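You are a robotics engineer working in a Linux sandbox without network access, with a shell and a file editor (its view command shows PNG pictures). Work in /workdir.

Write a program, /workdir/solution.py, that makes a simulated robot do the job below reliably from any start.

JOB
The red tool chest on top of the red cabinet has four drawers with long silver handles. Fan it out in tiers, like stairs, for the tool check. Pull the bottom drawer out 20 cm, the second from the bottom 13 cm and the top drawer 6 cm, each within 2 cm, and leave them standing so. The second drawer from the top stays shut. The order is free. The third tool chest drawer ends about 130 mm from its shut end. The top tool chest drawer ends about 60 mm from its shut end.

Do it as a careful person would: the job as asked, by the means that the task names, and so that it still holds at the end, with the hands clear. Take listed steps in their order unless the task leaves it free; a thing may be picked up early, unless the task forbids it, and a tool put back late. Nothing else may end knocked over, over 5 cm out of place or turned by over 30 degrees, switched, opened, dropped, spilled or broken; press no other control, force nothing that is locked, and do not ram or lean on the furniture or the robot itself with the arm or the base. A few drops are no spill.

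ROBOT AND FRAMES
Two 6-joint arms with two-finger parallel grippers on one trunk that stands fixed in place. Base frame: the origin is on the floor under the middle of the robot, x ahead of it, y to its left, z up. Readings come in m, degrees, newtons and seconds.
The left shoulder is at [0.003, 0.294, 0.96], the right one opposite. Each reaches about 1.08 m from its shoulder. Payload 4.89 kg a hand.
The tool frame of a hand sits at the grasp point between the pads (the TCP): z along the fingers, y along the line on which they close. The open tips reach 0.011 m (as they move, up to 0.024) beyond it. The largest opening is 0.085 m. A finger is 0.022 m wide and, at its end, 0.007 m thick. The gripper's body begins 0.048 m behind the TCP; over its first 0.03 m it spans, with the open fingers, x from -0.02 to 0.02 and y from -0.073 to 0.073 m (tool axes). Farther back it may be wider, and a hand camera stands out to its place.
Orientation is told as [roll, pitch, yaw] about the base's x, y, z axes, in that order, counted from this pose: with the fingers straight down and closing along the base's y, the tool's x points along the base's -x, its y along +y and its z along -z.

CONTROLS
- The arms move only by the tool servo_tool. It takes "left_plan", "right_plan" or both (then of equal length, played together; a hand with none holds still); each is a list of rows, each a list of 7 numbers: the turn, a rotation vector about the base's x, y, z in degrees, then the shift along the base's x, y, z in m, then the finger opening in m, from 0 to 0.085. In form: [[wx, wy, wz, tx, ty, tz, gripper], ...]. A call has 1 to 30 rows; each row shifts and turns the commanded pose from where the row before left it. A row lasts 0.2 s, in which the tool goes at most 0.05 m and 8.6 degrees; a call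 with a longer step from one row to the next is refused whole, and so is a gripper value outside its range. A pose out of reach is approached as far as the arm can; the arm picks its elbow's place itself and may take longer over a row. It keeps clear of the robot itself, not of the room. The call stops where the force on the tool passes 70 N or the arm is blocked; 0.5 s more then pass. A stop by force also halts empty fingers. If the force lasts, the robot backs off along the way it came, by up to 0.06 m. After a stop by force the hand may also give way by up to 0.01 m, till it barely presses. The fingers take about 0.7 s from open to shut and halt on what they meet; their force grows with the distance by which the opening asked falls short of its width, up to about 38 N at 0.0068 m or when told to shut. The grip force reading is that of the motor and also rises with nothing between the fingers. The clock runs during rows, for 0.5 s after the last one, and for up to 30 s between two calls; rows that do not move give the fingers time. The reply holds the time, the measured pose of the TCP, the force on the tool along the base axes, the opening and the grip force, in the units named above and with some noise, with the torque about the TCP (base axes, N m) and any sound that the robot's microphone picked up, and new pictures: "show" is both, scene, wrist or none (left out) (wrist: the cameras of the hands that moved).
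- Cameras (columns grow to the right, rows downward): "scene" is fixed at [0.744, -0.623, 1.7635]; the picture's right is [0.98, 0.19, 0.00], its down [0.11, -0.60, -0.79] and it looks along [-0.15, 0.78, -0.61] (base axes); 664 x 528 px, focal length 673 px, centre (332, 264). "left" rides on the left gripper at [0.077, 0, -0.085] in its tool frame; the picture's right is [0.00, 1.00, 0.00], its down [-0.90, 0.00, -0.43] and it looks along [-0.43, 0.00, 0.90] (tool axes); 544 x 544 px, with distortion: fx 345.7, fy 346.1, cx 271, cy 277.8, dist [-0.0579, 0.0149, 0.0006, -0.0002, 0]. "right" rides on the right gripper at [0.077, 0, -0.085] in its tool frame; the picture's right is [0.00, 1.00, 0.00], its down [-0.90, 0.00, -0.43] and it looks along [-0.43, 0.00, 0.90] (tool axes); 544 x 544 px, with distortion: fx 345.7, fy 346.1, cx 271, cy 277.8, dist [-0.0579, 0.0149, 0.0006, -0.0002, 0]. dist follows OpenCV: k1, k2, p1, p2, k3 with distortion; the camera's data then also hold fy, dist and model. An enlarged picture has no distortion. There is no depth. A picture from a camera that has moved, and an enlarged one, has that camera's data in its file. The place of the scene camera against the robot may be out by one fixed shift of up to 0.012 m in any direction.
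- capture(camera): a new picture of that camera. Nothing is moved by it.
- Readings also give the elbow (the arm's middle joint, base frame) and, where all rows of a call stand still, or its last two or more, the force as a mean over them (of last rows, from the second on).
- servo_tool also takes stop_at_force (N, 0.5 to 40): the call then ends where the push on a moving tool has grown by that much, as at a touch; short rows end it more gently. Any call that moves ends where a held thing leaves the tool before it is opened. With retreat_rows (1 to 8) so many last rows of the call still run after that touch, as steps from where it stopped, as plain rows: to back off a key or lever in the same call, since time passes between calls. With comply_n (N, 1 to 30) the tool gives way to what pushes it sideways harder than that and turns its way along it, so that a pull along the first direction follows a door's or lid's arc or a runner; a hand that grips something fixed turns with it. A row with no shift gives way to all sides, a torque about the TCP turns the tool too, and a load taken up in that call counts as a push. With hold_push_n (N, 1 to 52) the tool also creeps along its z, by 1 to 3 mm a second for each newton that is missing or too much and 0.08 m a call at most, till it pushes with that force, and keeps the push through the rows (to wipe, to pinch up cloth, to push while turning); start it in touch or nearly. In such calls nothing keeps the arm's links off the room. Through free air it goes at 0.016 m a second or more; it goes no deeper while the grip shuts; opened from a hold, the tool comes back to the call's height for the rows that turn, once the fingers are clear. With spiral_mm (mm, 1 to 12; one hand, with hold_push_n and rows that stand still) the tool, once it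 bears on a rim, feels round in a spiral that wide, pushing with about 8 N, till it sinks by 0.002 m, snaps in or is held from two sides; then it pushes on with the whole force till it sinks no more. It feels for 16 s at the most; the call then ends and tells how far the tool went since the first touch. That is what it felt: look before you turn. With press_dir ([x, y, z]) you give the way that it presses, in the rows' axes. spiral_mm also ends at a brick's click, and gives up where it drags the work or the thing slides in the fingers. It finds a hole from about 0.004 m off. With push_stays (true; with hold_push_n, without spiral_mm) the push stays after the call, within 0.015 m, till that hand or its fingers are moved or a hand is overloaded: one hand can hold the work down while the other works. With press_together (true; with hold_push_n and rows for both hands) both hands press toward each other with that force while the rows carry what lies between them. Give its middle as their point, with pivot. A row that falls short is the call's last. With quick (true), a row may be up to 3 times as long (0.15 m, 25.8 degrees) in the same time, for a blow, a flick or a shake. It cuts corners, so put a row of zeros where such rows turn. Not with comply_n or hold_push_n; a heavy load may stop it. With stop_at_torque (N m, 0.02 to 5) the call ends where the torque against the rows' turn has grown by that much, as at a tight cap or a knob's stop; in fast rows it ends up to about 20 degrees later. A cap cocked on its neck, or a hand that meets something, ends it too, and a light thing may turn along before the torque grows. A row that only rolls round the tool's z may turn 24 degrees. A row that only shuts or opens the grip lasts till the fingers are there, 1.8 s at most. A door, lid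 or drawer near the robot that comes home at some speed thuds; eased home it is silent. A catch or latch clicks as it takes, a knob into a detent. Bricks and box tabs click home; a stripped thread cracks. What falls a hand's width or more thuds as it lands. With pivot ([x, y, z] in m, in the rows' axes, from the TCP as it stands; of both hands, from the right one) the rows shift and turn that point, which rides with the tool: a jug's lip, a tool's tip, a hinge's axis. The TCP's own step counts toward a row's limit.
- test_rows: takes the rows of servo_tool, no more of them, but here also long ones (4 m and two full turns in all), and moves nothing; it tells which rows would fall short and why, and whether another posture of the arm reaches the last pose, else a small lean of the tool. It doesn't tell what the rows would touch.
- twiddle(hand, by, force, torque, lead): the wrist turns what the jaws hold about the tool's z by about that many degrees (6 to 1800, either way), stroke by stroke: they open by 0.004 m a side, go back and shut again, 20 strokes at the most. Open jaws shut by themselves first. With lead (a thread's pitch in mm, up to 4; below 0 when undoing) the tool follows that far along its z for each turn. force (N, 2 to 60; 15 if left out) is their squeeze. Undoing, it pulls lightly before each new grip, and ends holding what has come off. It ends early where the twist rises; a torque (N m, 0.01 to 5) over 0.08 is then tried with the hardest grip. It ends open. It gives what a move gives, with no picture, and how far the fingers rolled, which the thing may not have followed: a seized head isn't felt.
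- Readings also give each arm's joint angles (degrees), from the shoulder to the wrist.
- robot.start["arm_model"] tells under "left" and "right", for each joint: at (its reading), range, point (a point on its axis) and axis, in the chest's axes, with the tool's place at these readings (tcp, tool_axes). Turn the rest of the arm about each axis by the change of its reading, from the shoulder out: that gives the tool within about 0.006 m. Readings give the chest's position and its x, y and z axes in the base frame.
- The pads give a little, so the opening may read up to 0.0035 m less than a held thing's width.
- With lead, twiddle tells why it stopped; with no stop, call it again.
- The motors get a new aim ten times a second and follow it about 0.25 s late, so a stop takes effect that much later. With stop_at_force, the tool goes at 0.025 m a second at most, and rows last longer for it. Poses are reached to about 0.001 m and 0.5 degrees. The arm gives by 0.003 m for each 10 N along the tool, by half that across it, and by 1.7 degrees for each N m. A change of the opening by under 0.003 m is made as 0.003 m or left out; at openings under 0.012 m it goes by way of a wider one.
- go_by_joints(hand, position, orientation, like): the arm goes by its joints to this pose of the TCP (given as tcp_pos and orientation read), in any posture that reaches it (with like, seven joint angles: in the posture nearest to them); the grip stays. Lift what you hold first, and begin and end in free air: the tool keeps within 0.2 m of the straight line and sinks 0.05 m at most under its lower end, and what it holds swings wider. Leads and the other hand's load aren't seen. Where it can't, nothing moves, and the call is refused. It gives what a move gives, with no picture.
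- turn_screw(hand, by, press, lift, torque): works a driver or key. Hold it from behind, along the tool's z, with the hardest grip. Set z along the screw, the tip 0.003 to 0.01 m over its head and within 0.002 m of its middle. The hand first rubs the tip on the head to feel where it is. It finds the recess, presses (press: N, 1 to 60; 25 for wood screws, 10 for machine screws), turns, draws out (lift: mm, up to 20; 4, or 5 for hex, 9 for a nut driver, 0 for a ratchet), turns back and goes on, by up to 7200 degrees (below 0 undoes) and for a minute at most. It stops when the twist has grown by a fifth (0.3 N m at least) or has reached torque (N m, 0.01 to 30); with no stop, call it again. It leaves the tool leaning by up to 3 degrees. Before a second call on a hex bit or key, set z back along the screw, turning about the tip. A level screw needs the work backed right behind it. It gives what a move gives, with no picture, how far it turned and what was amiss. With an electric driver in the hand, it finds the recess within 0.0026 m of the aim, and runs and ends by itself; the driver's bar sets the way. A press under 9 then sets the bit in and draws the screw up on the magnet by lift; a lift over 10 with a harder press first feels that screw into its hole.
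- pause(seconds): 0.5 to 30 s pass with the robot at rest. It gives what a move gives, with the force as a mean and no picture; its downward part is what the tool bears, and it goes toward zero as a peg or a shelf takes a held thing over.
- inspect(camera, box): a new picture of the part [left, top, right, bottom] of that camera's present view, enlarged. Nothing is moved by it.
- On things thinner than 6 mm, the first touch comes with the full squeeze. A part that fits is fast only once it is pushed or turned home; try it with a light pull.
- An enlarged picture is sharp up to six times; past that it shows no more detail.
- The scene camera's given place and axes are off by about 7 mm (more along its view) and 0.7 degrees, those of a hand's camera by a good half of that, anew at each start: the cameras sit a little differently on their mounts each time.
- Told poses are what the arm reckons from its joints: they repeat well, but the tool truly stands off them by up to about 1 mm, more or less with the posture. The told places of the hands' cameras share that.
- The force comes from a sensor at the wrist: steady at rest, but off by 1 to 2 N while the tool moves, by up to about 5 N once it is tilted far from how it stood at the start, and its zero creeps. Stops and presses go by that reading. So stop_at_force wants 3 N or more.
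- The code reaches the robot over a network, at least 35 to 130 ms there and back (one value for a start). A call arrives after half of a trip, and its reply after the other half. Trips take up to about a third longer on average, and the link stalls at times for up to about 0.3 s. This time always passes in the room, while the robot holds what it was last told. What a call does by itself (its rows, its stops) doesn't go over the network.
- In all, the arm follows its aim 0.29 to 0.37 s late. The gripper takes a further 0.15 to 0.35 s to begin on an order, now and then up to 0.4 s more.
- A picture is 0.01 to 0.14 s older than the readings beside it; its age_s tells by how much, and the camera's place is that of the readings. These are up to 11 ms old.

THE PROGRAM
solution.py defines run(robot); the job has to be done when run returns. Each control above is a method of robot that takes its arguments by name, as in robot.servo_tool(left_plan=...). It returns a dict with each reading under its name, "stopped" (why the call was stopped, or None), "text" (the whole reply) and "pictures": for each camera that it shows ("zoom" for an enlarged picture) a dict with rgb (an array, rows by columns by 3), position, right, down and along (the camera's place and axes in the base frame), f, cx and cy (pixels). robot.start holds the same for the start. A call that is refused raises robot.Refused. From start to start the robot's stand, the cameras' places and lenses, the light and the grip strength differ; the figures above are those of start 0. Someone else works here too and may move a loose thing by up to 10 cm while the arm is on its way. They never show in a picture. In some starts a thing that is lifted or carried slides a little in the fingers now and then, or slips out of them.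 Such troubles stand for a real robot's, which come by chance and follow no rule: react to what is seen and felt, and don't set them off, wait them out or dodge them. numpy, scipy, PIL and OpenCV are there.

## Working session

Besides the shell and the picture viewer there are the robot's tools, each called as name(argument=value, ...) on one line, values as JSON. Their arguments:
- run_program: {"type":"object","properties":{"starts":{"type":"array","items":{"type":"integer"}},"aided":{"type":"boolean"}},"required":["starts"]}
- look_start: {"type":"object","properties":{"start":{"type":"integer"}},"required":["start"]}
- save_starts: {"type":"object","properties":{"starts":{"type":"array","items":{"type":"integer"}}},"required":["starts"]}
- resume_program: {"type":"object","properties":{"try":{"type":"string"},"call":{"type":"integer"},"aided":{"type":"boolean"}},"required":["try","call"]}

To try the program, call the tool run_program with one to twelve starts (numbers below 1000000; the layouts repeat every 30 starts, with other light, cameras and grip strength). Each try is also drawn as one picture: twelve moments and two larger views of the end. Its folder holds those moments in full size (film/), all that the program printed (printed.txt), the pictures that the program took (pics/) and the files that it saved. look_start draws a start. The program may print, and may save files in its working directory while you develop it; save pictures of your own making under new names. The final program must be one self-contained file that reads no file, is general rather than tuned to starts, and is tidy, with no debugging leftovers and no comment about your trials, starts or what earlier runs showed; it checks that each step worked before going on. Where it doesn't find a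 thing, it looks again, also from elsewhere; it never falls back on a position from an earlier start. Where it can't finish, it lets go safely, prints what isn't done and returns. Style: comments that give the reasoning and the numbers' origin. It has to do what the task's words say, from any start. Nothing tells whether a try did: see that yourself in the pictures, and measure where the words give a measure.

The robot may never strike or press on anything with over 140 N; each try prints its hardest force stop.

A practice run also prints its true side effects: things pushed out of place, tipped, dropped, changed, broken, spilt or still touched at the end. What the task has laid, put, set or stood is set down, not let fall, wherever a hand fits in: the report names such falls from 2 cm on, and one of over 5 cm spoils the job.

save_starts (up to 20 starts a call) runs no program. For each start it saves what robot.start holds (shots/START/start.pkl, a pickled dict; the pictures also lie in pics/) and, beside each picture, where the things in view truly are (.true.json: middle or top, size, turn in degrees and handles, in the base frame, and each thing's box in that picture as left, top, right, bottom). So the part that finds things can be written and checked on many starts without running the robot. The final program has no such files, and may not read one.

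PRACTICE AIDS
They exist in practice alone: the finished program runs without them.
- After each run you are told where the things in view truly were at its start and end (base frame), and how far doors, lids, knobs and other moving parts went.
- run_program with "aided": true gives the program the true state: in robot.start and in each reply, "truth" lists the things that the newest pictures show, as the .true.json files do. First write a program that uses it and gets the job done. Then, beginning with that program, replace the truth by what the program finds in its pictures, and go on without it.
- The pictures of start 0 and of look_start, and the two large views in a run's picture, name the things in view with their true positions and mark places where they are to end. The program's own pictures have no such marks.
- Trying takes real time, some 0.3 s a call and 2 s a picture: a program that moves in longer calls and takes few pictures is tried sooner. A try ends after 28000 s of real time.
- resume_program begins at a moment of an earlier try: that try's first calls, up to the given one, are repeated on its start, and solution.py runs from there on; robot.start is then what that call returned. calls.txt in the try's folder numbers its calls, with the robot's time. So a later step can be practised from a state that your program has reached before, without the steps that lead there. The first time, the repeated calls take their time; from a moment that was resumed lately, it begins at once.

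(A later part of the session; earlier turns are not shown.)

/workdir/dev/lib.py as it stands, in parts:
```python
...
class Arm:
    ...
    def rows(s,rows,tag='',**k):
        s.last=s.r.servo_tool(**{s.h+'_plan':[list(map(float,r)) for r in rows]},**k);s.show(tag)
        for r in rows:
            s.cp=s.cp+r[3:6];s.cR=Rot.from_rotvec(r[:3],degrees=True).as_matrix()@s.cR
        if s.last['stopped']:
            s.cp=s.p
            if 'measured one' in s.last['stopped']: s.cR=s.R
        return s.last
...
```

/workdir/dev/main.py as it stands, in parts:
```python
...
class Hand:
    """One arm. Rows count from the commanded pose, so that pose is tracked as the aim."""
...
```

```bash
cd /workdir && diff dev/main.py solution.py && echo same && wc -l solution.py && cat solution.py
```

```text
same
534 solution.py
"""Fan out the drawers of the red tool chest like stairs.

The right hand does the work. It finds the four silver handles with its own
camera, checks the camera against one of them by touch, and then pinches each
handle from above and below and draws it out. The bottom drawer goes first,
since an open drawer covers the handle under it. Every drawer is measured with
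the camera once the hand has let go, and is set again if it is off.

A handle is an L-shaped strip: a level plate that stands out of the drawer's
face, with a lip turned down along its front. Lengths are in m, angles in degrees.
"""
from collections import namedtuple
from itertools import combinations, product

import cv2
import numpy as np
from scipy import ndimage
from scipy.spatial.transform import Rotation

# The job, from the bottom drawer up.
NAMES = ("bottom", "third", "second", "top")
GOALS = (0.20, 0.13, 0.0, 0.06)
STAYS_SHUT, TOP = 2, 3
TOLERANCE = 0.02
GOOD_ENOUGH = 0.01      # half the tolerance; the rest covers the camera's error
TRIES = 4               # grips on one handle before giving up

# The chest's build.
LIP_HEIGHT = 0.025
PLATE_DEPTH = 0.034     # from the lip's front to the drawer's face
TRAVEL = 0.215          # of a drawer, from shut to its stop

# The gripper, from the robot's description.
WIDE_OPEN = 0.085
TIP_REACH = 0.024       # of the nearly shut fingertips beyond the TCP
CAMERA_LEAN = np.degrees(np.arctan2(0.43, 0.90))    # off the fingers' direction
FINGERS_DOWN = np.diag([-1.0, 1.0, -1.0])           # tool axes at orientation 0

# With the TCP this far out from the shut lips, the hand can go up and down past
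# any drawer: full travel, the fingertips and 4 cm to spare.
LANE = TRAVEL + TIP_REACH + 0.04
# The fingertips go two thirds of the way in over the plate: a deep hold that
# still leaves 1 cm to the drawer's face.
BITE = PLATE_DEPTH * 2 / 3
# The gaps between handles are 45 mm. This opening passes a lip with about 1 cm on
# each side, and the fingers' backs stay off the neighbouring handles.
ENTRY_OPENING = 0.05
# The knuckles stand 66 mm off the tool's axis, but the front of the drawer below
# is only 54 mm under a lip's middle. Tilted down this far, they pass over it with
# about 15 mm to spare; much more, and the upper finger meets the handle above.
TILT = 18.0

# Forces in N. The sensor is off by up to 2 N in motion, and a drawer's catch takes
# about 10 N; what needs three times that is stuck or locked, and isn't forced.
TOUCH_FORCE = 4.0
BUMP_FORCE = 8.0
PULL_FORCE = 30.0

UP = np.array([0.0, 0.0, 1.0])


class Trouble(Exception):
    """A step did not work."""


# ---------------------------------------------------------------- moving a hand

def heading_axes(heading):
    """Columns: ahead, left and up, for a heading counted from the base's x."""
    return Rotation.from_euler("z", heading, degrees=True).as_matrix()


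def tool_axes(heading, tilt=0.0):
    """Fingers along the heading and tilted down, closing up and down, camera at the left."""
    along = np.array([np.cos(np.radians(tilt)), 0.0, -np.sin(np.radians(tilt))])
    left = np.array([0.0, 1.0, 0.0])
    return heading_axes(heading) @ np.column_stack([left, np.cross(along, left), along])


def turn_between(axes, new_axes):
    return Rotation.from_matrix(new_axes @ axes.T).as_rotvec(degrees=True)


class Hand:
    """One arm. Rows count from the commanded pose, so that pose is tracked as the aim."""

    STILL = np.zeros(6)

    def __init__(self, robot, side):
        self.robot, self.side = robot, side
        self.reply = robot.start
        self.opening = WIDE_OPEN
        self.aim, self.aim_axes = self.position, self.axes

    @property
    def position(self):
        return np.array(self.reply[f"{self.side}_tcp_pos"])

    @property
    def axes(self):
        angles = self.reply[f"{self.side}_orientation"]
        return Rotation.from_euler("xyz", angles, degrees=True).as_matrix() @ FINGERS_DOWN

    @property
    def width(self):
        return self.reply[f"{self.side}_width"]

    def _servo(self, rows, **options):
        """Play rows. After a stop, the robot goes on from where the tool is."""
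        plan = [[*map(float, row), self.opening] for row in rows]
        self.reply = self.robot.servo_tool(**{f"{self.side}_plan": plan}, **options)
        if self.reply["stopped"]:
            self.aim = self.position
        return not self.reply["stopped"]

    def _on_aim(self):
        """Within three times the arm's stated accuracy of 1 mm and 0.5 degrees."""
        return (np.linalg.norm(self.position - self.aim) < 0.003
                and np.linalg.norm(turn_between(self.axes, self.aim_axes)) < 1.5)

    def move(self, position, axes=None, step=0.03, stop_at=None):
        """Go in a straight line, `step` a row. False if something stopped the hand."""
        axes = self.aim_axes if axes is None else axes
        shift, turn = position - self.aim, turn_between(self.aim_axes, axes)
        count = int(np.ceil(max(np.linalg.norm(shift) / step, np.linalg.norm(turn) / 6, 1)))
        rows = [np.r_[turn, shift] / count] * count
        options = {"stop_at_force": stop_at} if stop_at else {}
        for first in range(0, count, 30):       # a call takes 30 rows
            if not self._servo(rows[first:first + 30], **options):
                return False
        self.aim, self.aim_axes = position, axes
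        return True

    def travel(self, position, axes=None):
        """A move through free air, which has to arrive."""
        axes = self.aim_axes if axes is None else axes
        for _ in range(3):
            if not self.move(position, axes):
                self.aim_axes = self.axes
                raise Trouble(f"the {self.side} arm was stopped ({self.reply['stopped']})")
            if not self._on_aim():
                self._servo([self.STILL] * 2)   # it may only be late
            if self._on_aim():
                return
            self.aim, self.aim_axes = self.position, self.axes
        raise Trouble(f"the {self.side} arm can't reach {np.round(position, 2)}")

    def feel(self, shift):
        """Creep at 5 mm/s till a touch, and come back. The TCP's place at it, or None."""
        begin = self.aim
        touched = not self.move(begin + shift, step=0.001, stop_at=TOUCH_FORCE)
        place = self.position
        self.move(begin, step=0.005)
        return place if touched else None

    def shut(self):
        """Shut the fingers; a row that only moves them lasts till they are there."""
        self.opening = 0.0
        self._servo([self.STILL])

    def open(self, opening):
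        self.opening = opening
        for _ in range(3):
            self._servo([self.STILL])
            if abs(self.width - opening) < 0.004:       # they move in steps of 3 mm
                return
        raise Trouble("the fingers don't open")

    def picture(self):
        """A picture at rest; it lags the readings, so the arm settles first."""
        self._servo([self.STILL] * 2, show="wrist")
        return self.reply["pictures"][self.side]

    def go_wrist_up(self, position, axes):
        """Change to the posture with the wrist above the tool. True if that worked.

        Levelled from the start posture, the wrist would hang 10 cm under the
        tool and run into an open drawer. The joint angles given here pick the
        arm's other solution, with the middle wrist joint on its negative side.
        """
        angles = Rotation.from_matrix(axes @ FINGERS_DOWN).as_euler("xyz", degrees=True)
        try:
            self.reply = self.robot.go_by_joints(
                hand=self.side, position=position.tolist(), orientation=angles.tolist(),
                like=[30, 0, 0, 105, 10, -100, -90])
        except self.robot.Refused:
            return False
        self.aim, self.aim_axes = position, axes
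        if not self._on_aim():
            self.aim, self.aim_axes = self.position, self.axes
        return not self.reply["stopped"] and self.reply[f"{self.side}_joint angles"][5] < 0


# ---------------------------------------------------------------- seeing the lips

# Pictures are redrawn as a level camera would see them. A column is a step to the
# left and a row a step up, per unit of distance ahead, a bit finer than a pixel.
GRID = 1 / 400
LEFTWARD = np.arange(0.75, -0.75, -GRID)
UPWARD = np.arange(0.7, -0.7, -GRID)

# A lip's lower edge in such a view: the line up = slope + skew * left over a span
# of left, seen from the eye (ahead, left, up, in the heading's axes).
Edge = namedtuple("Edge", "eye slope skew span")


def level_view(picture, heading):
    """The picture redrawn upright and undistorted, looking along the heading."""
    left, up = np.meshgrid(LEFTWARD, UPWARD)
    rays = np.stack([np.ones_like(left), left, up], -1) @ heading_axes(heading).T
    depth = rays @ picture["along"]
    x, y = rays @ picture["right"] / depth, rays @ picture["down"] / depth
    k1, k2, p1, p2, k3 = picture.get("dist", np.zeros(5))
    r2 = x * x + y * y
    radial = 1 + r2 * (k1 + r2 * (k2 + r2 * k3))
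    x, y = (x * radial + 2 * p1 * x * y + p2 * (r2 + 2 * x * x),
            y * radial + 2 * p2 * x * y + p1 * (r2 + 2 * y * y))
    columns = picture["cx"] + picture["f"] * x
    rows = picture["cy"] + picture.get("fy", picture["f"]) * y
    return cv2.remap(np.asarray(picture["rgb"], np.float32), columns.astype(np.float32),
                     rows.astype(np.float32), cv2.INTER_LINEAR)


def edge_points(view):
    """Points (left, up) on the lower edges of silver stripes that lie on red.

    The lower edge is the one to measure: the upper one runs into the plate,
    which is silver too. The colour tests are ratios, so they hold in any light.
    """
    view = cv2.blur(view, (7, 3))       # against grain
    red, green = view[..., 0], view[..., 1]
    # What is brightest in green is metal or wall; making it grey undoes a colour cast.
    bright = green >= np.percentile(green, 95)
    red = red * np.clip(np.median(green[bright] / (red[bright] + 1)), 0.7, 1.5)

    fall = np.maximum(-np.gradient(green, axis=0), 0)
    steepest = (fall > 1) & (fall == ndimage.maximum_filter1d(fall, 9, axis=0))
    steepest[:10] = steepest[-10:] = False
    rows, columns = np.nonzero(steepest)

    # Five rows up is past the blur and still on a lip that is 1.3 m away. Green
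    # over red is near 1 on the metal and 0.2 to 0.6 on the paint, and the metal
    # is two to five times as bright in green. The small added terms cover grain.
    above, below = (rows - 5, columns), (rows + 7, columns)
    metal = (green[above] > 0.6 * red[above]) & (green[above] > 1.7 * green[below])
    paint = red[below] > 1.35 * green[below] + 3
    # The wall over the chest is grey on red as well, but has no paint above it.
    paint_higher_up = np.cumsum(red > 1.6 * green + 10, axis=0)[above] > 1
    keep = metal & paint & paint_higher_up
    rows, columns = rows[keep], columns[keep]

    # The centroid of the fall places the edge to a fraction of a row.
    window = np.arange(-4, 5)
    weight = fall[rows[:, None] + window, columns[:, None]] ** 2
    rows = rows + weight @ window / weight.sum(1)
    return LEFTWARD[columns], UPWARD[0] - rows * GRID


def lip_edges(picture, heading):
    """The long, nearly level lines among a picture's edge points, from the bottom up."""
    left, up = edge_points(level_view(picture, heading))
    eye = picture["position"] @ heading_axes(heading)
    skews = np.arange(-0.2, 0.2, GRID)      # enough for a chest turned by 25 degrees
    bins = np.arange(-1.0, 1.0, GRID)
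    edges = []
    while True:
        # Each point votes for the lines through it; the best is fitted and taken out.
        votes = np.array([np.histogram(up - skew * left, bins)[0] for skew in skews])
        votes = votes[:, :-1] + votes[:, 1:]
        best, place = np.unravel_index(votes.argmax(), votes.shape)
        if votes[best, place] < 110:        # 15 degrees: longer than a finger's edge
            return sorted(edges, key=lambda edge: edge.slope)
        skew, slope = skews[best], bins[place + 1]
        for _ in range(2):
            on_line = np.abs(up - slope - skew * left) < 1.5 * GRID
            skew, slope = np.polyfit(left[on_line], up[on_line], 1)
        edges.append(Edge(eye, slope, skew, (left[on_line].min(), left[on_line].max())))
        others = np.abs(up - slope - skew * left) > 6 * GRID
        left, up = left[others], up[others]


def triangulate(low, high, left):
    """Where a lip seen from two heights is, at a sideways place: (ahead, height).

    An edge and its eye span a plane; the two planes meet in the lip.
    """
    factors = [[edge.slope, -1.0] for edge in (low, high)]
    sums = [edge.slope * edge.eye[0] - edge.eye[2] - edge.skew * (left - edge.eye[1])
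            for edge in (low, high)]
    return np.linalg.solve(factors, sums)


# ---------------------------------------------------------------- finding the chest

class Chest:
    """Where the chest is. Its origin is on the floor under the middle of the shut lips.

    The seen_ values are the camera's own, to compare other pictures with. The
    origin and the heights start from them and are then corrected by touch.
    """

    def __init__(self, origin, heading, heights, out):
        self.origin, self.heading = origin, heading
        self.inward, self.leftward, _ = heading_axes(heading).T
        self.heights = self.seen_heights = heights      # of the lips' lower edges
        self.seen_shut = origin @ self.inward
        self.out = out                                  # of each drawer, as last seen

    def point(self, out, height):
        return self.origin - out * self.inward + height * UP

    def how_far_out(self, position):
        return (self.origin - position) @ self.inward


def fit_chest(pairs, heading):
    """The chest, if four edges, each as seen from low and from high, make one."""
    if any(low.slope <= high.slope for low, high in pairs):
        return None
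    ends, turns = [], []
    for low, high in pairs:
        ahead, beside = (triangulate(low, high, low.eye[1] + left)[0] for left in (0.0, 1.0))
        turn = beside - ahead           # gain in distance per metre to the left
        turns.append(turn)
        ends += [[edge.eye[1] + left * (ahead - edge.eye[0]) / (1 - turn * left)
                  for left in edge.span] for edge in (low, high)]
    # Fingers and glints only ever shorten a stripe, so the long ones count.
    right_ends, left_ends = np.transpose(ends)
    middle = (np.percentile(right_ends, 25) + np.percentile(left_ends, 75)) / 2
    ahead, heights = np.transpose([triangulate(low, high, middle) for low, high in pairs])
    out = ahead[STAYS_SHUT] - ahead

    # The handles are evenly spaced, with room for a finger between them, and none
    # lies deeper than the shut one.
    gaps = np.diff(heights)
    if (np.ptp(gaps) > 0.005 or not 2 * LIP_HEIGHT < gaps.mean() < 4 * LIP_HEIGHT
            or out.min() < -GOOD_ENOUGH or out.max() > TRAVEL + GOOD_ENOUGH):
        return None
    origin = heading_axes(heading) @ [ahead[STAYS_SHUT], middle, 0.0]
    return Chest(origin, heading - np.degrees(np.arctan(np.median(turns))), heights, out)


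def find_chest(hand):
    """Look at the chest from two heights; from other places if that shows nothing."""
    # Each view: the TCP's x and y, its two heights, and the camera's heading. They
    # look ahead from a bit over the shoulders, then to the sides and from higher
    # up. The hand stays within 16 cm ahead of where it rests, in the free space.
    views = [(0.50, -0.03, 1.18, 1.02, 0), (0.46, -0.08, 1.08, 1.22, 0),
             (0.50, -0.15, 1.18, 1.02, -20), (0.50, 0.02, 1.02, 1.18, 20),
             (0.48, -0.03, 1.32, 1.18, 0)]
    wrist_up = False
    for x, y, *heights, heading in views:
        axes = tool_axes(heading + CAMERA_LEAN)
        wrist_up = wrist_up or hand.go_wrist_up(np.array([x, y, heights[0]]), axes)
        if not wrist_up:
            continue
        edges = {}
        for height in heights:
            hand.travel(np.array([x, y, height]), axes)
            edges[height] = lip_edges(hand.picture(), heading)
        choices = (combinations(edges[height], len(NAMES)) for height in sorted(heights))
        for lows, highs in product(*choices):
            chest = fit_chest(list(zip(lows, highs)), heading)
            if chest:
                return chest
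    raise Trouble("the chest's four handles were not found" if wrist_up
                  else "the arm can't turn its wrist up")


def see_lip(hand, chest, drawer):
    """How far along the chest's heading the camera sees a drawer's lip."""
    height = chest.seen_heights[drawer]
    # From 3 cm under the edge it is the first one above the horizon, and from 3 cm
    # over it the first one below, however the drawers stand. A glint moves with
    # the eye, so further looks are taken from a step to the side.
    for aside, rise in ((0.0, 0.03), (-0.06, 0.025), (0.05, 0.035)):
        nearest = []
        for side in (-1, 1):
            place = chest.point(LANE, height + side * rise) + aside * chest.leftward
            hand.travel(place, tool_axes(chest.heading))
            edges = [edge for edge in lip_edges(hand.picture(), chest.heading)
                     if edge.slope * side < 0]
            nearest.append(min(edges, key=lambda edge: abs(edge.slope), default=None))
        if None in nearest:
            continue
        ahead, seen_height = triangulate(*nearest, chest.origin @ chest.leftward)
        # Edges of two different lips would meet at a wrong height or out of travel.
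        if (abs(seen_height - height) < 0.004
                and -TOLERANCE < chest.seen_shut - ahead < TRAVEL + TOLERANCE):
            return ahead
    raise Trouble(f"the {NAMES[drawer]} drawer's handle was not found")


def measure(hand, chest, drawer):
    """How far a drawer stands out. As a difference, it is free of the camera's offset."""
    chest.out[drawer] = chest.seen_shut - see_lip(hand, chest, drawer)
    return chest.out[drawer]


def correct_by_touch(hand, chest):
    """Feel the front and the top of the top handle, while its drawer is still shut.

    The camera may sit up to 1 cm off its told place, which is all the room that
    the tilted fingers have. The feeling covers 2 cm either way.
    """
    play = 0.02
    middle = chest.heights[TOP] + LIP_HEIGHT / 2
    hand.travel(chest.point(LANE, middle), tool_axes(chest.heading))
    hand.shut()
    hand.travel(chest.point(TIP_REACH + play, middle))
    front = hand.feel(2 * play * chest.inward)
    if front is None:
        raise Trouble("no handle was felt where the camera saw one")
    chest.origin = chest.origin + (TIP_REACH - chest.how_far_out(front)) * chest.inward

    opening = LIP_HEIGHT + 2 * play
    hand.open(opening)
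    top = None
    if hand.move(chest.point(TIP_REACH - BITE, middle), step=0.004, stop_at=BUMP_FORCE):
        top = hand.feel(-2 * play * UP)
    if top is None:
        raise Trouble("the handle's top was not felt where the camera saw it")
    lower_edge = top[2] + opening / 2 - LIP_HEIGHT
    chest.heights = chest.heights + lower_edge - chest.heights[TOP]
    withdraw(hand, chest)


# ---------------------------------------------------------------- setting the drawers

def grip_pose(chest, drawer, out, tilt):
    """The TCP's place, its axes and the width that hold a handle by plate and lip."""
    axes = tool_axes(chest.heading, tilt)
    upper_tip = chest.point(out - BITE, chest.heights[drawer] + LIP_HEIGHT)
    lower_edge = chest.point(out, chest.heights[drawer])
    width = (upper_tip - lower_edge) @ axes[:, 1]
    return upper_tip - TIP_REACH * axes[:, 2] - width / 2 * axes[:, 1], axes, width


def on_lane(chest, position, axes):
    """Where the line through a place, along the fingers, crosses the lane."""
    along = axes[:, 2]
    return position - along * (LANE - chest.how_far_out(position)) / (along @ chest.inward)


def withdraw(hand, chest):
    """Let go and back out along the fingers to the lane, by feel till past the lip."""
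    if chest.how_far_out(hand.aim) > LANE - 0.005:
        return
    if hand.opening < ENTRY_OPENING:
        hand.open(ENTRY_OPENING)
    if not hand.move(hand.aim - 0.04 * hand.aim_axes[:, 2], step=0.005, stop_at=BUMP_FORCE):
        raise Trouble("the fingers caught on something as they backed out")
    hand.travel(on_lane(chest, hand.aim, hand.aim_axes))


def slide(hand, chest, drawer, goal):
    """Take a handle where it was last seen, move it to the goal and let go.

    A bump, a missed grip, a slip or a jam each just end the try: the drawer is
    measured afterwards in any case.
    """
    # A drawer within the camera's error of shut is held there by its catch.
    out = chest.out[drawer] if chest.out[drawer] > 0.005 else 0.0
    over_open_drawer = drawer > 0 and chest.out[drawer - 1] > min(out, goal) + GOOD_ENOUGH
    hold, axes, width = grip_pose(chest, drawer, out, TILT if over_open_drawer else 0.0)

    hand.travel(on_lane(chest, hold, axes), axes)
    hand.open(ENTRY_OPENING)
    hand.travel(hold - 0.045 * axes[:, 2])      # the tips are still 2 cm short of the lip
    if hand.move(hold, step=0.004, stop_at=BUMP_FORCE):
        hand.shut()
        # The pads' give takes up to 3.5 mm off the reading. At 25 mm/s, the tools
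        # in the drawer stay where they lie and the drawer doesn't coast.
        if abs(hand.width - width) < 0.008:
            hand.move(hold - (goal - out) * chest.inward, step=0.005, stop_at=PULL_FORCE)
    withdraw(hand, chest)


def set_drawer(hand, chest, drawer, goal):
    """Bring a drawer to its goal, going by what the camera sees with the hand off it."""
    out = measure(hand, chest, drawer)
    for _ in range(TRIES):
        if abs(out - goal) <= GOOD_ENOUGH:
            return
        # A drawer that stands out over this handle is in the hand's way.
        deepest = max(min(out, goal), 0.0)
        for upper in range(drawer + 1, len(NAMES)):
            if chest.out[upper] > deepest + TOLERANCE:
                set_drawer(hand, chest, upper, deepest)
        slide(hand, chest, drawer, goal)
        out = measure(hand, chest, drawer)
    if abs(out - goal) > TOLERANCE:
        raise Trouble(f"the {NAMES[drawer]} drawer doesn't go to {goal * 100:.0f} cm")


def fan_out(hand, chest):
    """Set the drawers from the bottom up, then check that all of them still stand so."""
    chest.seen_shut = see_lip(hand, chest, STAYS_SHUT)
    correct_by_touch(hand, chest)
    for _ in range(2):
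        for drawer, goal in enumerate(GOALS):
            set_drawer(hand, chest, drawer, goal)
        errors = [measure(hand, chest, drawer) - goal for drawer, goal in enumerate(GOALS)]
        if np.abs(errors).max() <= (GOOD_ENOUGH + TOLERANCE) / 2:
            return


def report(chest):
    if chest is None:
        print("NOT DONE: no drawer was pulled.")
        return
    for name, goal, out in zip(NAMES, GOALS, chest.out):
        verdict = "done" if abs(out - goal) <= TOLERANCE else "NOT DONE"
        print(f"{verdict}: {name} drawer last seen {out * 100:.1f} cm out, "
              f"wanted {goal * 100:.0f} cm.")


def run(robot):
    hand, idle = Hand(robot, "right"), Hand(robot, "left")
    chest = None
    try:
        # The working wrist swings through where the other hand rests.
        idle.travel(idle.aim + [-0.05, 0.25, 0.0])
        chest = find_chest(hand)
        fan_out(hand, chest)
    except (Trouble, robot.Refused) as trouble:
        print(f"Stopped early: {trouble}.")
    if chest:
        try:
            withdraw(hand, chest)
            hand.travel(chest.point(LANE + 0.03, chest.heights[TOP]), tool_axes(chest.heading))
        except (Trouble, robot.Refused) as trouble:
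            print(f"NOT DONE: the hand is not clear of the chest: {trouble}.")
    report(chest)
```

run_program(starts=[100,101,102])

```text
start 100: the program ran to its end; ended at 161 s after 94 calls; force stops 0; side effects: none; picture: runs/008_start100/film.png
truly, at the start (base frame, m): bottom tool chest drawer middle [0.922, 0.0, 0.959], slid to 0.0 (shut 0.0, open 0.215); third tool chest drawer middle [0.926, 0.0, 1.041], slid to 0.0 (shut 0.0, open 0.215); top tool chest drawer middle [0.926, 0.0, 1.18], slid to 0.0 (shut 0.0, open 0.215)
truly, at the end (base frame, m): bottom tool chest drawer middle [0.724, 0.0, 0.959], slid to 0.1979 (shut 0.0, open 0.215); third tool chest drawer middle [0.803, 0.0, 1.041], slid to 0.1228 (shut 0.0, open 0.215); top tool chest drawer middle [0.868, 0.0, 1.18], slid to 0.0574 (shut 0.0, open 0.215); spanner middle [0.792, -0.1, 0.939], turned -84.0 degrees; hex key set middle [0.867, 0.1, 1.04], turned -78.0 degrees; second tool chest drawer middle [0.926, 0.0, 1.111], slid to 0.0 (shut 0.0, open 0.215)
truly, parts that move: bottom tool chest drawer slides from 0 (shut) to 215 (open) mm: 0 at the start, 0 to 197.9 on the way, 197.9 at the end; third tool chest drawer slides from 0 (shut) to 215 (open) mm: 0 at the start, 0 to 123 on the way, 122.8 at the end; top tool chest drawer slides from 0 (shut) to 215 (open) mm: 0 at the start, 0 to 57.4 on the way, 57.4 at the end; second tool chest drawer slides from 0 (shut) to 215 (open) mm: 0 at the start, 0 to 0 on the way, 0 at the end
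done: bottom drawer last seen 19.8 cm out, wanted 20 cm.
done: third drawer last seen 12.5 cm out, wanted 13 cm.
done: second drawer last seen 0.2 cm out, wanted 0 cm.
done: top drawer last seen 5.8 cm out, wanted 6 cm.

start 101: the program ran to its end; ended at 171 s after 94 calls; force stops 0; side effects: none; picture: runs/008_start101/film.png
truly, at the start (base frame, m): bottom tool chest drawer middle [0.972, 0.0, 0.959], slid to 0.0 (shut 0.0, open 0.215); third tool chest drawer middle [0.976, 0.0, 1.041], slid to 0.0 (shut 0.0, open 0.215); top tool chest drawer middle [0.976, 0.0, 1.18], slid to 0.0 (shut 0.0, open 0.215)
truly, at the end (base frame, m): bottom tool chest drawer middle [0.776, 0.0, 0.959], slid to 0.1968 (shut 0.0, open 0.215); third tool chest drawer middle [0.852, 0.0, 1.041], slid to 0.1236 (shut 0.0, open 0.215); top tool chest drawer middle [0.919, 0.0, 1.18], slid to 0.057 (shut 0.0, open 0.215); spanner middle [0.843, -0.1, 0.939], turned -84.0 degrees; hex key set middle [0.916, 0.1, 1.04], turned -78.0 degrees; second tool chest drawer middle [0.976, 0.0, 1.111], slid to 0.0 (shut 0.0, open 0.215)
truly, parts that move: bottom tool chest drawer slides from 0 (shut) to 215 (open) mm: 0 at the start, 0 to 196.8 on the way, 196.8 at the end; third tool chest drawer slides from 0 (shut) to 215 (open) mm: 0 at the start, 0 to 123.6 on the way, 123.6 at the end; top tool chest drawer slides from 0 (shut) to 215 (open) mm: 0 at the start, 0 to 57 on the way, 57 at the end; second tool chest drawer slides from 0 (shut) to 215 (open) mm: 0 at the start, 0 to 0 on the way, 0 at the end
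done: bottom drawer last seen 19.5 cm out, wanted 20 cm.
done: third drawer last seen 12.4 cm out, wanted 13 cm.
done: second drawer last seen 0.2 cm out, wanted 0 cm.
done: top drawer last seen 5.6 cm out, wanted 6 cm.

start 102: the program ran to its end; ended at 186 s after 98 calls; force stops 0; side effects: none; picture: runs/008_start102/film.png
truly, at the start (base frame, m): bottom tool chest drawer middle [1.022, 0.0, 0.959], slid to 0.0 (shut 0.0, open 0.215); third tool chest drawer middle [1.026, 0.0, 1.041], slid to 0.0 (shut 0.0, open 0.215); top tool chest drawer middle [1.026, 0.0, 1.18], slid to 0.0 (shut 0.0, open 0.215)
truly, at the end (base frame, m): bottom tool chest drawer middle [0.824, 0.0, 0.959], slid to 0.1981 (shut 0.0, open 0.215); third tool chest drawer middle [1.026, 0.0, 1.041], slid to -0.0 (shut 0.0, open 0.215); top tool chest drawer middle [1.026, 0.0, 1.18], slid to -0.0 (shut 0.0, open 0.215); spanner middle [0.892, -0.1, 0.939], turned -84.0 degrees; second tool chest drawer middle [1.026, 0.0, 1.111], slid to 0.0 (shut 0.0, open 0.215)
truly, parts that move: bottom tool chest drawer slides from 0 (shut) to 215 (open) mm: 0 at the start, 0 to 198.1 on the way, 198.1 at the end; third tool chest drawer slides from 0 (shut) to 215 (open) mm: 0 at the start, 0 to 0 on the way, -0 at the end; top tool chest drawer slides from 0 (shut) to 215 (open) mm: 0 at the start, 0 to 0 on the way, -0 at the end; second tool chest drawer slides from 0 (shut) to 215 (open) mm: 0 at the start, 0 to 0 on the way, 0 at the end
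Stopped early: the third drawer doesn't go to 13 cm.
done: bottom drawer last seen 19.8 cm out, wanted 20 cm.
NOT DONE: third drawer last seen 0.2 cm out, wanted 13 cm.
done: second drawer last seen 0.0 cm out, wanted 0 cm.
NOT DONE: top drawer last seen 0.0 cm out, wanted 6 cm.
```

```bash
cd /workdir && ls runs/008_start102 && cat runs/008_start102/calls.txt | cut -c1-260
```

```text
calls.txt
film
film.png
pics
printed.txt
solution.py
1 2.5 s servo_tool
2 7.2 s go_by_joints
3 8.2 s servo_tool
4 9.3 s servo_tool
5 11.4 s servo_tool
6 12.6 s servo_tool
7 14.8 s servo_tool
8 15.9 s servo_tool
9 17.3 s servo_tool
10 18.5 s servo_tool
11 19.7 s servo_tool
12 21.4 s servo_tool
13 23.8 s servo_tool
14 30.2 s servo_tool
15 32.2 s servo_tool
16 33.9 s servo_tool
17 37.3 s servo_tool
18 40.3 s servo_tool
19 41.4 s servo_tool
20 43.8 s servo_tool
21 46.1 s servo_tool
22 48.7 s servo_tool
23 49.8 s servo_tool
24 51.0 s servo_tool
25 52.2 s servo_tool
26 53.2 s servo_tool
27 54.5 s servo_tool
28 56.9 s servo_tool
29 60.0 s servo_tool
30 61.6 s servo_tool
31 68.3 s servo_tool
32 71.3 s servo_tool
33 74.1 s servo_tool
34 76.5 s servo_tool
35 77.6 s servo_tool
36 78.8 s servo_tool
37 79.9 s servo_tool
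38 81.1 s servo_tool
39 82.2 s servo_tool
40 83.2 s servo_tool
41 84.4 s servo_tool
42 85.8 s servo_tool
43 86.9 s servo_tool
44 88.3 s servo_tool
45 89.3 s servo_tool
46 91.8 s servo_tool
47 94.8 s servo_tool
48 96.5 s servo_tool
49 98.9 s servo_tool
50 101.5 s servo_tool
51 104.0 s servo_tool
52 105.2 s servo_tool
53 106.1 s servo_tool
54 108.1 s servo_tool
55 109.2 s servo_tool
56 110.6 s servo_tool
57 111.8 s servo_tool
58 113.4 s servo_tool
59 114.3 s servo_tool
60 116.9 s servo_tool
61 119.8 s servo_tool
62 121.6 s servo_tool
63 124.0 s servo_tool
64 126.5 s servo_tool
65 129.1 s servo_tool
66 130.2 s servo_tool
67 131.2 s servo_tool
68 132.9 s servo_tool
69 134.1 s servo_tool
70 135.7 s servo_tool
71 136.8 s servo_tool
72 138.2 s servo_tool
73 139.2 s servo_tool
74 141.7 s servo_tool
75 144.8 s servo_tool
76 147.1 s servo_tool
77 149.0 s servo_tool
78 151.6 s servo_tool
79 153.9 s servo_tool
80 155.7 s servo_tool
81 156.8 s servo_tool
82 158.2 s servo_tool
83 159.4 s servo_tool
84 160.8 s servo_tool
85 161.7 s servo_tool
86 164.3 s servo_tool
87 166.8 s servo_tool
88 168.6 s servo_tool
89 171.2 s servo_tool
90 173.7 s servo_tool
91 176.3 s servo_tool
92 177.4 s servo_tool
93 178.3 s servo_tool
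94 180.1 s servo_tool
95 181.2 s servo_tool
96 182.7 s servo_tool
97 183.8 s servo_tool
98 185.6 s servo_tool
```

View /workdir/runs/008_start102/film.png

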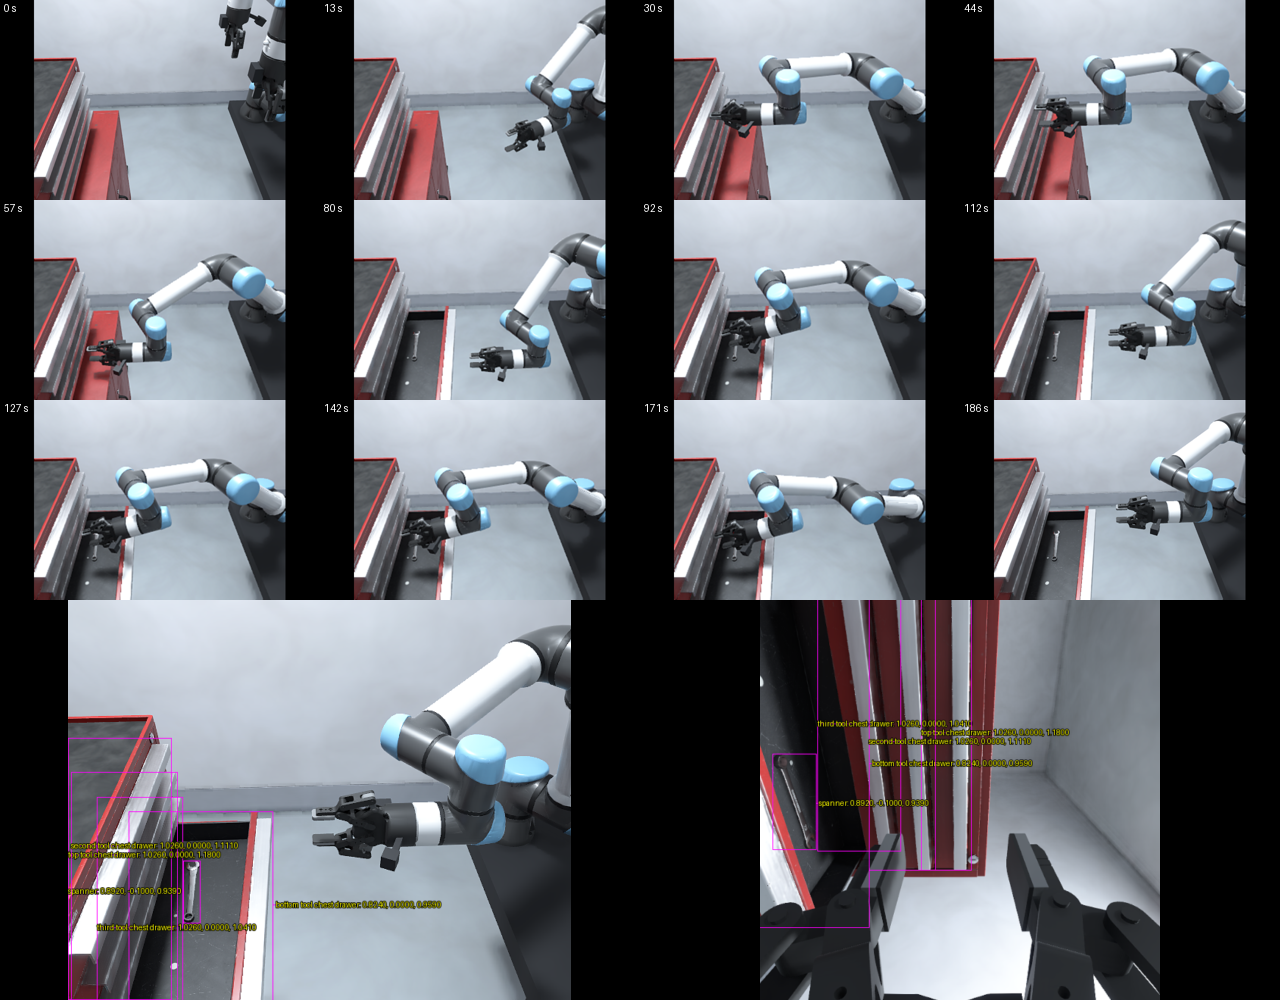

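```bash
cd /workdir && cat > dev/log.py <<'EOF'


# ---- development logging
_servo0 = Hand._servo
def _servo_logged(self, rows, **options):
    ok = _servo0(self, rows, **options)
    r = self.reply
    s = self.side
    print(f"t={r['t']:.1f} n={len(rows)} row={np.round(rows[0],4).tolist()} op={self.opening} {options} -> pos={r[s+'_tcp_pos']} ori={r[s+'_orientation']} w={r[s+'_width']} gf={r[s+'_grasp_force']} F={r[s+'_force']} stop={r['stopped']}")
    return ok
Hand._servo = _servo_logged
_grip0 = grip_pose
def grip_pose(chest, drawer, out, tilt):
    g = _grip0(chest, drawer, out, tilt)
    print("GRIP", drawer, out, tilt, np.round(g[0], 4), round(g[2], 4), "origin", np.round(chest.origin, 4), "heights", np.round(chest.heights, 4), "seen", np.round(chest.seen_heights, 4), chest.heading)
    return g
EOF
cat dev/main.py dev/log.py > solution.py; ls runs/007_* -d; grep -h -i "w=\|width" runs/007_start0/printed.txt | head -20
```

```text
runs/007_start0
runs/007_start1
runs/007_start12
runs/007_start13
runs/007_start14
runs/007_start21
runs/007_start24
runs/007_start29
runs/007_start3
runs/007_start7
```

run_program(starts=[102,100], aided=true)

```text
start 102: the program ran to its end; ended at 186 s after 98 calls; force stops 0; side effects: none; picture: runs/009_start102/film.png
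truly, at the start (base frame, m): bottom tool chest drawer middle [1.022, 0.0, 0.959], slid to 0.0 (shut 0.0, open 0.215); third tool chest drawer middle [1.026, 0.0, 1.041], slid to 0.0 (shut 0.0, open 0.215); top tool chest drawer middle [1.026, 0.0, 1.18], slid to 0.0 (shut 0.0, open 0.215)
truly, at the end (base frame, m): bottom tool chest drawer middle [0.825, 0.0, 0.959], slid to 0.1976 (shut 0.0, open 0.215); third tool chest drawer middle [1.026, 0.0, 1.041], slid to -0.0 (shut 0.0, open 0.215); top tool chest drawer middle [1.026, 0.0, 1.18], slid to -0.0 (shut 0.0, open 0.215); spanner middle [0.892, -0.1, 0.939], turned -84.0 degrees; second tool chest drawer middle [1.026, 0.0, 1.111], slid to 0.0 (shut 0.0, open 0.215)
truly, parts that move: bottom tool chest drawer slides from 0 (shut) to 215 (open) mm: 0 at the start, 0 to 197.6 on the way, 197.6 at the end; third tool chest drawer slides from 0 (shut) to 215 (open) mm: 0 at the start, 0 to 0 on the way, -0 at the end; top tool chest drawer slides from 0 (shut) to 215 (open) mm: 0 at the start, 0 to 0 on the way, -0 at the end; second tool chest drawer slides from 0 (shut) to 215 (open) mm: 0 at the start, 0 to 0 on the way, 0 at the end
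95 gf=0.1 F=[2.2, 0.6, 0.0] stop=None
t=164.4 n=9 row=[0.0, 0.0, 0.0, 0.0257, 0.0, -0.0083] op=0.05 {} -> pos=[0.8691, 0.0025, 1.0945] ori=[71.3, -0.2, -89.8] w=0.0495 gf=0.0 F=[2.1, -0.2, 0.3] stop=None
t=167.0 n=12 row=[0.0, 0.0, 0.0, 0.0036, 0.0, -0.0012] op=0.05 {'stop_at_force': 8.0} -> pos=[0.8973, 0.0019, 1.0842] ori=[71.5, -0.2, -89.7] w=0.0495 gf=0.1 F=[1.7, -0.4, 0.7] stop=None
t=168.7 n=1 row=[0.0, 0.0, 0.0, 0.0, 0.0, 0.0] op=0.0 {} -> pos=[0.893, 0.0021, 1.0855] ori=[71.1, -0.3, -89.9] w=0.0 gf=25.7 F=[-14.8, -5.1, -0.5] stop=None
t=171.3 n=1 row=[0.0, 0.0, 0.0, 0.0, 0.0, 0.0] op=0.05 {} -> pos=[0.8929, 0.0021, 1.0857] ori=[71.0, -0.3, -89.9] w=0.05 gf=0.1 F=[2.1, -0.1, 0.0] stop=None
t=174.0 n=9 row=[0.0, 0.0, 0.0, -0.0042, -0.0, 0.0014] op=0.05 {'stop_at_force': 8.0} -> pos=[0.8596, 0.0018, 1.0972] ori=[71.5, -0.1, -89.9] w=0.05 gf=0.0 F=[2.3, 0.4, 0.9] stop=None
t=176.6 n=9 row=[0.0, 0.0, 0.0, -0.0262, -0.0, 0.0085] op=0.05 {} -> pos=[0.6246, 0.0012, 1.1734] ori=[71.5, 0.1, -89.9] w=0.05 gf=0.0 F=[2.2, 0.0, 0.3] stop=None
t=177.7 n=2 row=[0.0, 0.0, 0.0, 0.0, 0.0, 0.0] op=0.05 {} -> pos=[0.6242, 0.0014, 1.1734] ori=[71.5, 0.1, -89.9] w=0.05 gf=0.1 F=[2.5, -0.1, -0.1] stop=None
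t=178.6 n=1 row=[-0.0993, -0.5001, -0.0411, 0.0128, 0.0008, -0.0035] op=0.05 {} -> pos=[0.6369, 0.0028, 1.1703] ori=[72.0, -0.4, -89.9] w=0.05 gf=0.1 F=[2.0, 0.3, 1.2] stop=None
t=180.4 n=5 row=[0.0037, -3.6, -0.0, -0.0, -0.0, -0.0297] op=0.05 {} -> pos=[0.6366, 0.0029, 1.0217] ori=[90.1, -0.3, -89.9] w=0.05 gf=0.0 F=[2.5, 0.0, 0.9] stop=None
t=181.5 n=2 row=[0.0, 0.0, 0.0, 0.0, 0.0, 0.0] op=0.05 {'show': 'wrist'} -> pos=[0.6364, 0.0031, 1.0217] ori=[90.0, -0.3, -90.0] w=0.05 gf=0.1 F=[2.5, 0.1, 0.5] stop=None
t=182.9 n=3 row=[0.0, 0.0, 0.0, 0.0, 0.0, 0.02] op=0.05 {} -> pos=[0.6365, 0.0029, 1.0817] ori=[89.9, -0.3, -90.0] w=0.05 gf=0.3 F=[2.7, -0.3, 0.2] stop=None
t=184.1 n=2 row=[0.0, 0.0, 0.0, 0.0, 0.0, 0.0] op=0.05 {'show': 'wrist'} -> pos=[0.6365, 0.003, 1.0818] ori=[90.0, -0.3, -90.0] w=0.05 gf=0.1 F=[2.8, -0.4, 0.3] stop=None
Stopped early: the third drawer doesn't go to 13 cm.
t=185.9 n=5 row=[0.0, 0.0, 0.0, -0.006, -0.0, 0.0242] op=0.05 {} -> pos=[0.6067, 0.0024, 1.2025] ori=[89.9, -0.3, -90.0] w=0.05 gf=0.0 F=[1.8, 0.3, -0.2] stop=None
done: bottom drawer last seen 19.7 cm out, wanted 20 cm.
NOT DONE: third drawer last seen 0.5 cm out, wanted 13 cm.
done: second drawer last seen 0.0 cm out, wanted 0 cm.
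NOT DONE: top drawer last seen -0.0 cm out, wanted 6 cm.

start 100: the program ran to its end; ended at 163 s after 94 calls; force stops 0; side effects: none; picture: runs/009_start100/film.png
truly, at the start (base frame, m): bottom tool chest drawer middle [0.922, 0.0, 0.959], slid to 0.0 (shut 0.0, open 0.215); third tool chest drawer middle [0.926, 0.0, 1.041], slid to 0.0 (shut 0.0, open 0.215); top tool chest drawer middle [0.926, 0.0, 1.18], slid to 0.0 (shut 0.0, open 0.215)
truly, at the end (base frame, m): bottom tool chest drawer middle [0.724, 0.0, 0.959], slid to 0.1979 (shut 0.0, open 0.215); third tool chest drawer middle [0.804, 0.0, 1.041], slid to 0.1217 (shut 0.0, open 0.215); top tool chest drawer middle [0.869, 0.0, 1.18], slid to 0.0568 (shut 0.0, open 0.215); spanner middle [0.792, -0.1, 0.939], turned -84.0 degrees; hex key set middle [0.868, 0.1, 1.04], turned -78.0 degrees; second tool chest drawer middle [0.926, 0.0, 1.111], slid to 0.0 (shut 0.0, open 0.215)
truly, parts that move: bottom tool chest drawer slides from 0 (shut) to 215 (open) mm: 0 at the start, 0 to 197.9 on the way, 197.9 at the end; third tool chest drawer slides from 0 (shut) to 215 (open) mm: 0 at the start, 0 to 121.8 on the way, 121.7 at the end; top tool chest drawer slides from 0 (shut) to 215 (open) mm: 0 at the start, 0 to 56.8 on the way, 56.8 at the end; second tool chest drawer slides from 0 (shut) to 215 (open) mm: 0 at the start, 0 to 0 on the way, 0 at the end
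wrist'} -> pos=[0.538, 0.0013, 1.0137] ori=[90.0, -0.1, -90.0] w=0.0505 gf=0.1 F=[-0.4, 1.5, 1.0] stop=None
t=149.2 n=1 row=[0.0, 0.0, 0.0, 0.0, 0.0, 0.0098] op=0.05 {} -> pos=[0.538, 0.0014, 1.0244] ori=[90.0, -0.1, -90.0] w=0.0505 gf=0.0 F=[-0.2, 1.8, 1.0] stop=None
t=150.3 n=2 row=[0.0, 0.0, 0.0, 0.0, 0.0, 0.0] op=0.05 {'show': 'wrist'} -> pos=[0.5381, 0.0014, 1.0242] ori=[90.0, -0.1, -90.0] w=0.0505 gf=0.0 F=[-0.3, 1.7, 0.9] stop=None
t=151.6 n=3 row=[0.0, 0.0, 0.0, 0.0, 0.0, 0.02] op=0.05 {} -> pos=[0.5378, 0.0015, 1.0836] ori=[90.0, -0.1, -90.0] w=0.0505 gf=0.1 F=[-0.4, 1.3, 1.1] stop=None
t=152.7 n=2 row=[0.0, 0.0, 0.0, 0.0, 0.0, 0.0] op=0.05 {'show': 'wrist'} -> pos=[0.5378, 0.0015, 1.0834] ori=[90.0, -0.1, -90.0] w=0.0505 gf=0.2 F=[-0.4, 1.4, 0.9] stop=None
t=153.7 n=1 row=[0.0, 0.0, 0.0, 0.0, 0.0, 0.0096] op=0.05 {} -> pos=[0.5378, 0.0015, 1.0943] ori=[90.0, -0.1, -90.0] w=0.0505 gf=0.1 F=[-0.5, 1.7, 0.9] stop=None
t=154.8 n=2 row=[0.0, 0.0, 0.0, 0.0, 0.0, 0.0] op=0.05 {'show': 'wrist'} -> pos=[0.5378, 0.0014, 1.094] ori=[90.0, -0.1, -90.0] w=0.0505 gf=0.1 F=[-0.1, 1.7, 0.9] stop=None
t=156.1 n=3 row=[0.0, 0.0, 0.0, 0.0, 0.0, 0.02] op=0.05 {} -> pos=[0.5378, 0.0012, 1.1536] ori=[89.9, -0.1, -90.0] w=0.0505 gf=0.2 F=[-0.4, 1.7, 1.1] stop=None
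t=157.2 n=2 row=[0.0, 0.0, 0.0, 0.0, 0.0, 0.0] op=0.05 {'show': 'wrist'} -> pos=[0.5377, 0.0012, 1.1534] ori=[90.0, -0.1, -90.0] w=0.0505 gf=0.0 F=[-0.5, 1.6, 0.8] stop=None
t=158.2 n=1 row=[0.0, 0.0, 0.0, 0.0, 0.0, 0.0096] op=0.05 {} -> pos=[0.5377, 0.0012, 1.1631] ori=[90.0, -0.1, -90.0] w=0.0505 gf=0.1 F=[-0.5, 1.5, 0.8] stop=None
t=159.3 n=2 row=[0.0, 0.0, 0.0, 0.0, 0.0, 0.0] op=0.05 {'show': 'wrist'} -> pos=[0.5376, 0.0012, 1.1634] ori=[90.0, -0.1, -90.0] w=0.0505 gf=0.2 F=[-0.4, 1.8, 1.0] stop=None
t=160.6 n=3 row=[0.0, 0.0, 0.0, 0.0, 0.0, 0.02] op=0.05 {} -> pos=[0.5376, 0.0006, 1.2233] ori=[90.0, -0.1, -90.0] w=0.0505 gf=0.1 F=[0.0, 1.9, 1.0] stop=None
t=161.7 n=2 row=[0.0, 0.0, 0.0, 0.0, 0.0, 0.0] op=0.05 {'show': 'wrist'} -> pos=[0.5375, 0.0006, 1.2231] ori=[90.0, -0.1, -90.0] w=0.0505 gf=0.0 F=[-0.2, 1.8, 0.9] stop=None
t=162.9 n=2 row=[0.0, 0.0, 0.0, -0.015, -0.0, -0.011] op=0.05 {} -> pos=[0.508, 0.0004, 1.2006] ori=[90.1, -0.1, -90.0] w=0.0505 gf=0.0 F=[0.2, 1.7, 2.1] stop=None
done: bottom drawer last seen 19.5 cm out, wanted 20 cm.
done: third drawer last seen 12.1 cm out, wanted 13 cm.
done: second drawer last seen -0.1 cm out, wanted 0 cm.
done: top drawer last seen 5.4 cm out, wanted 6 cm.
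```

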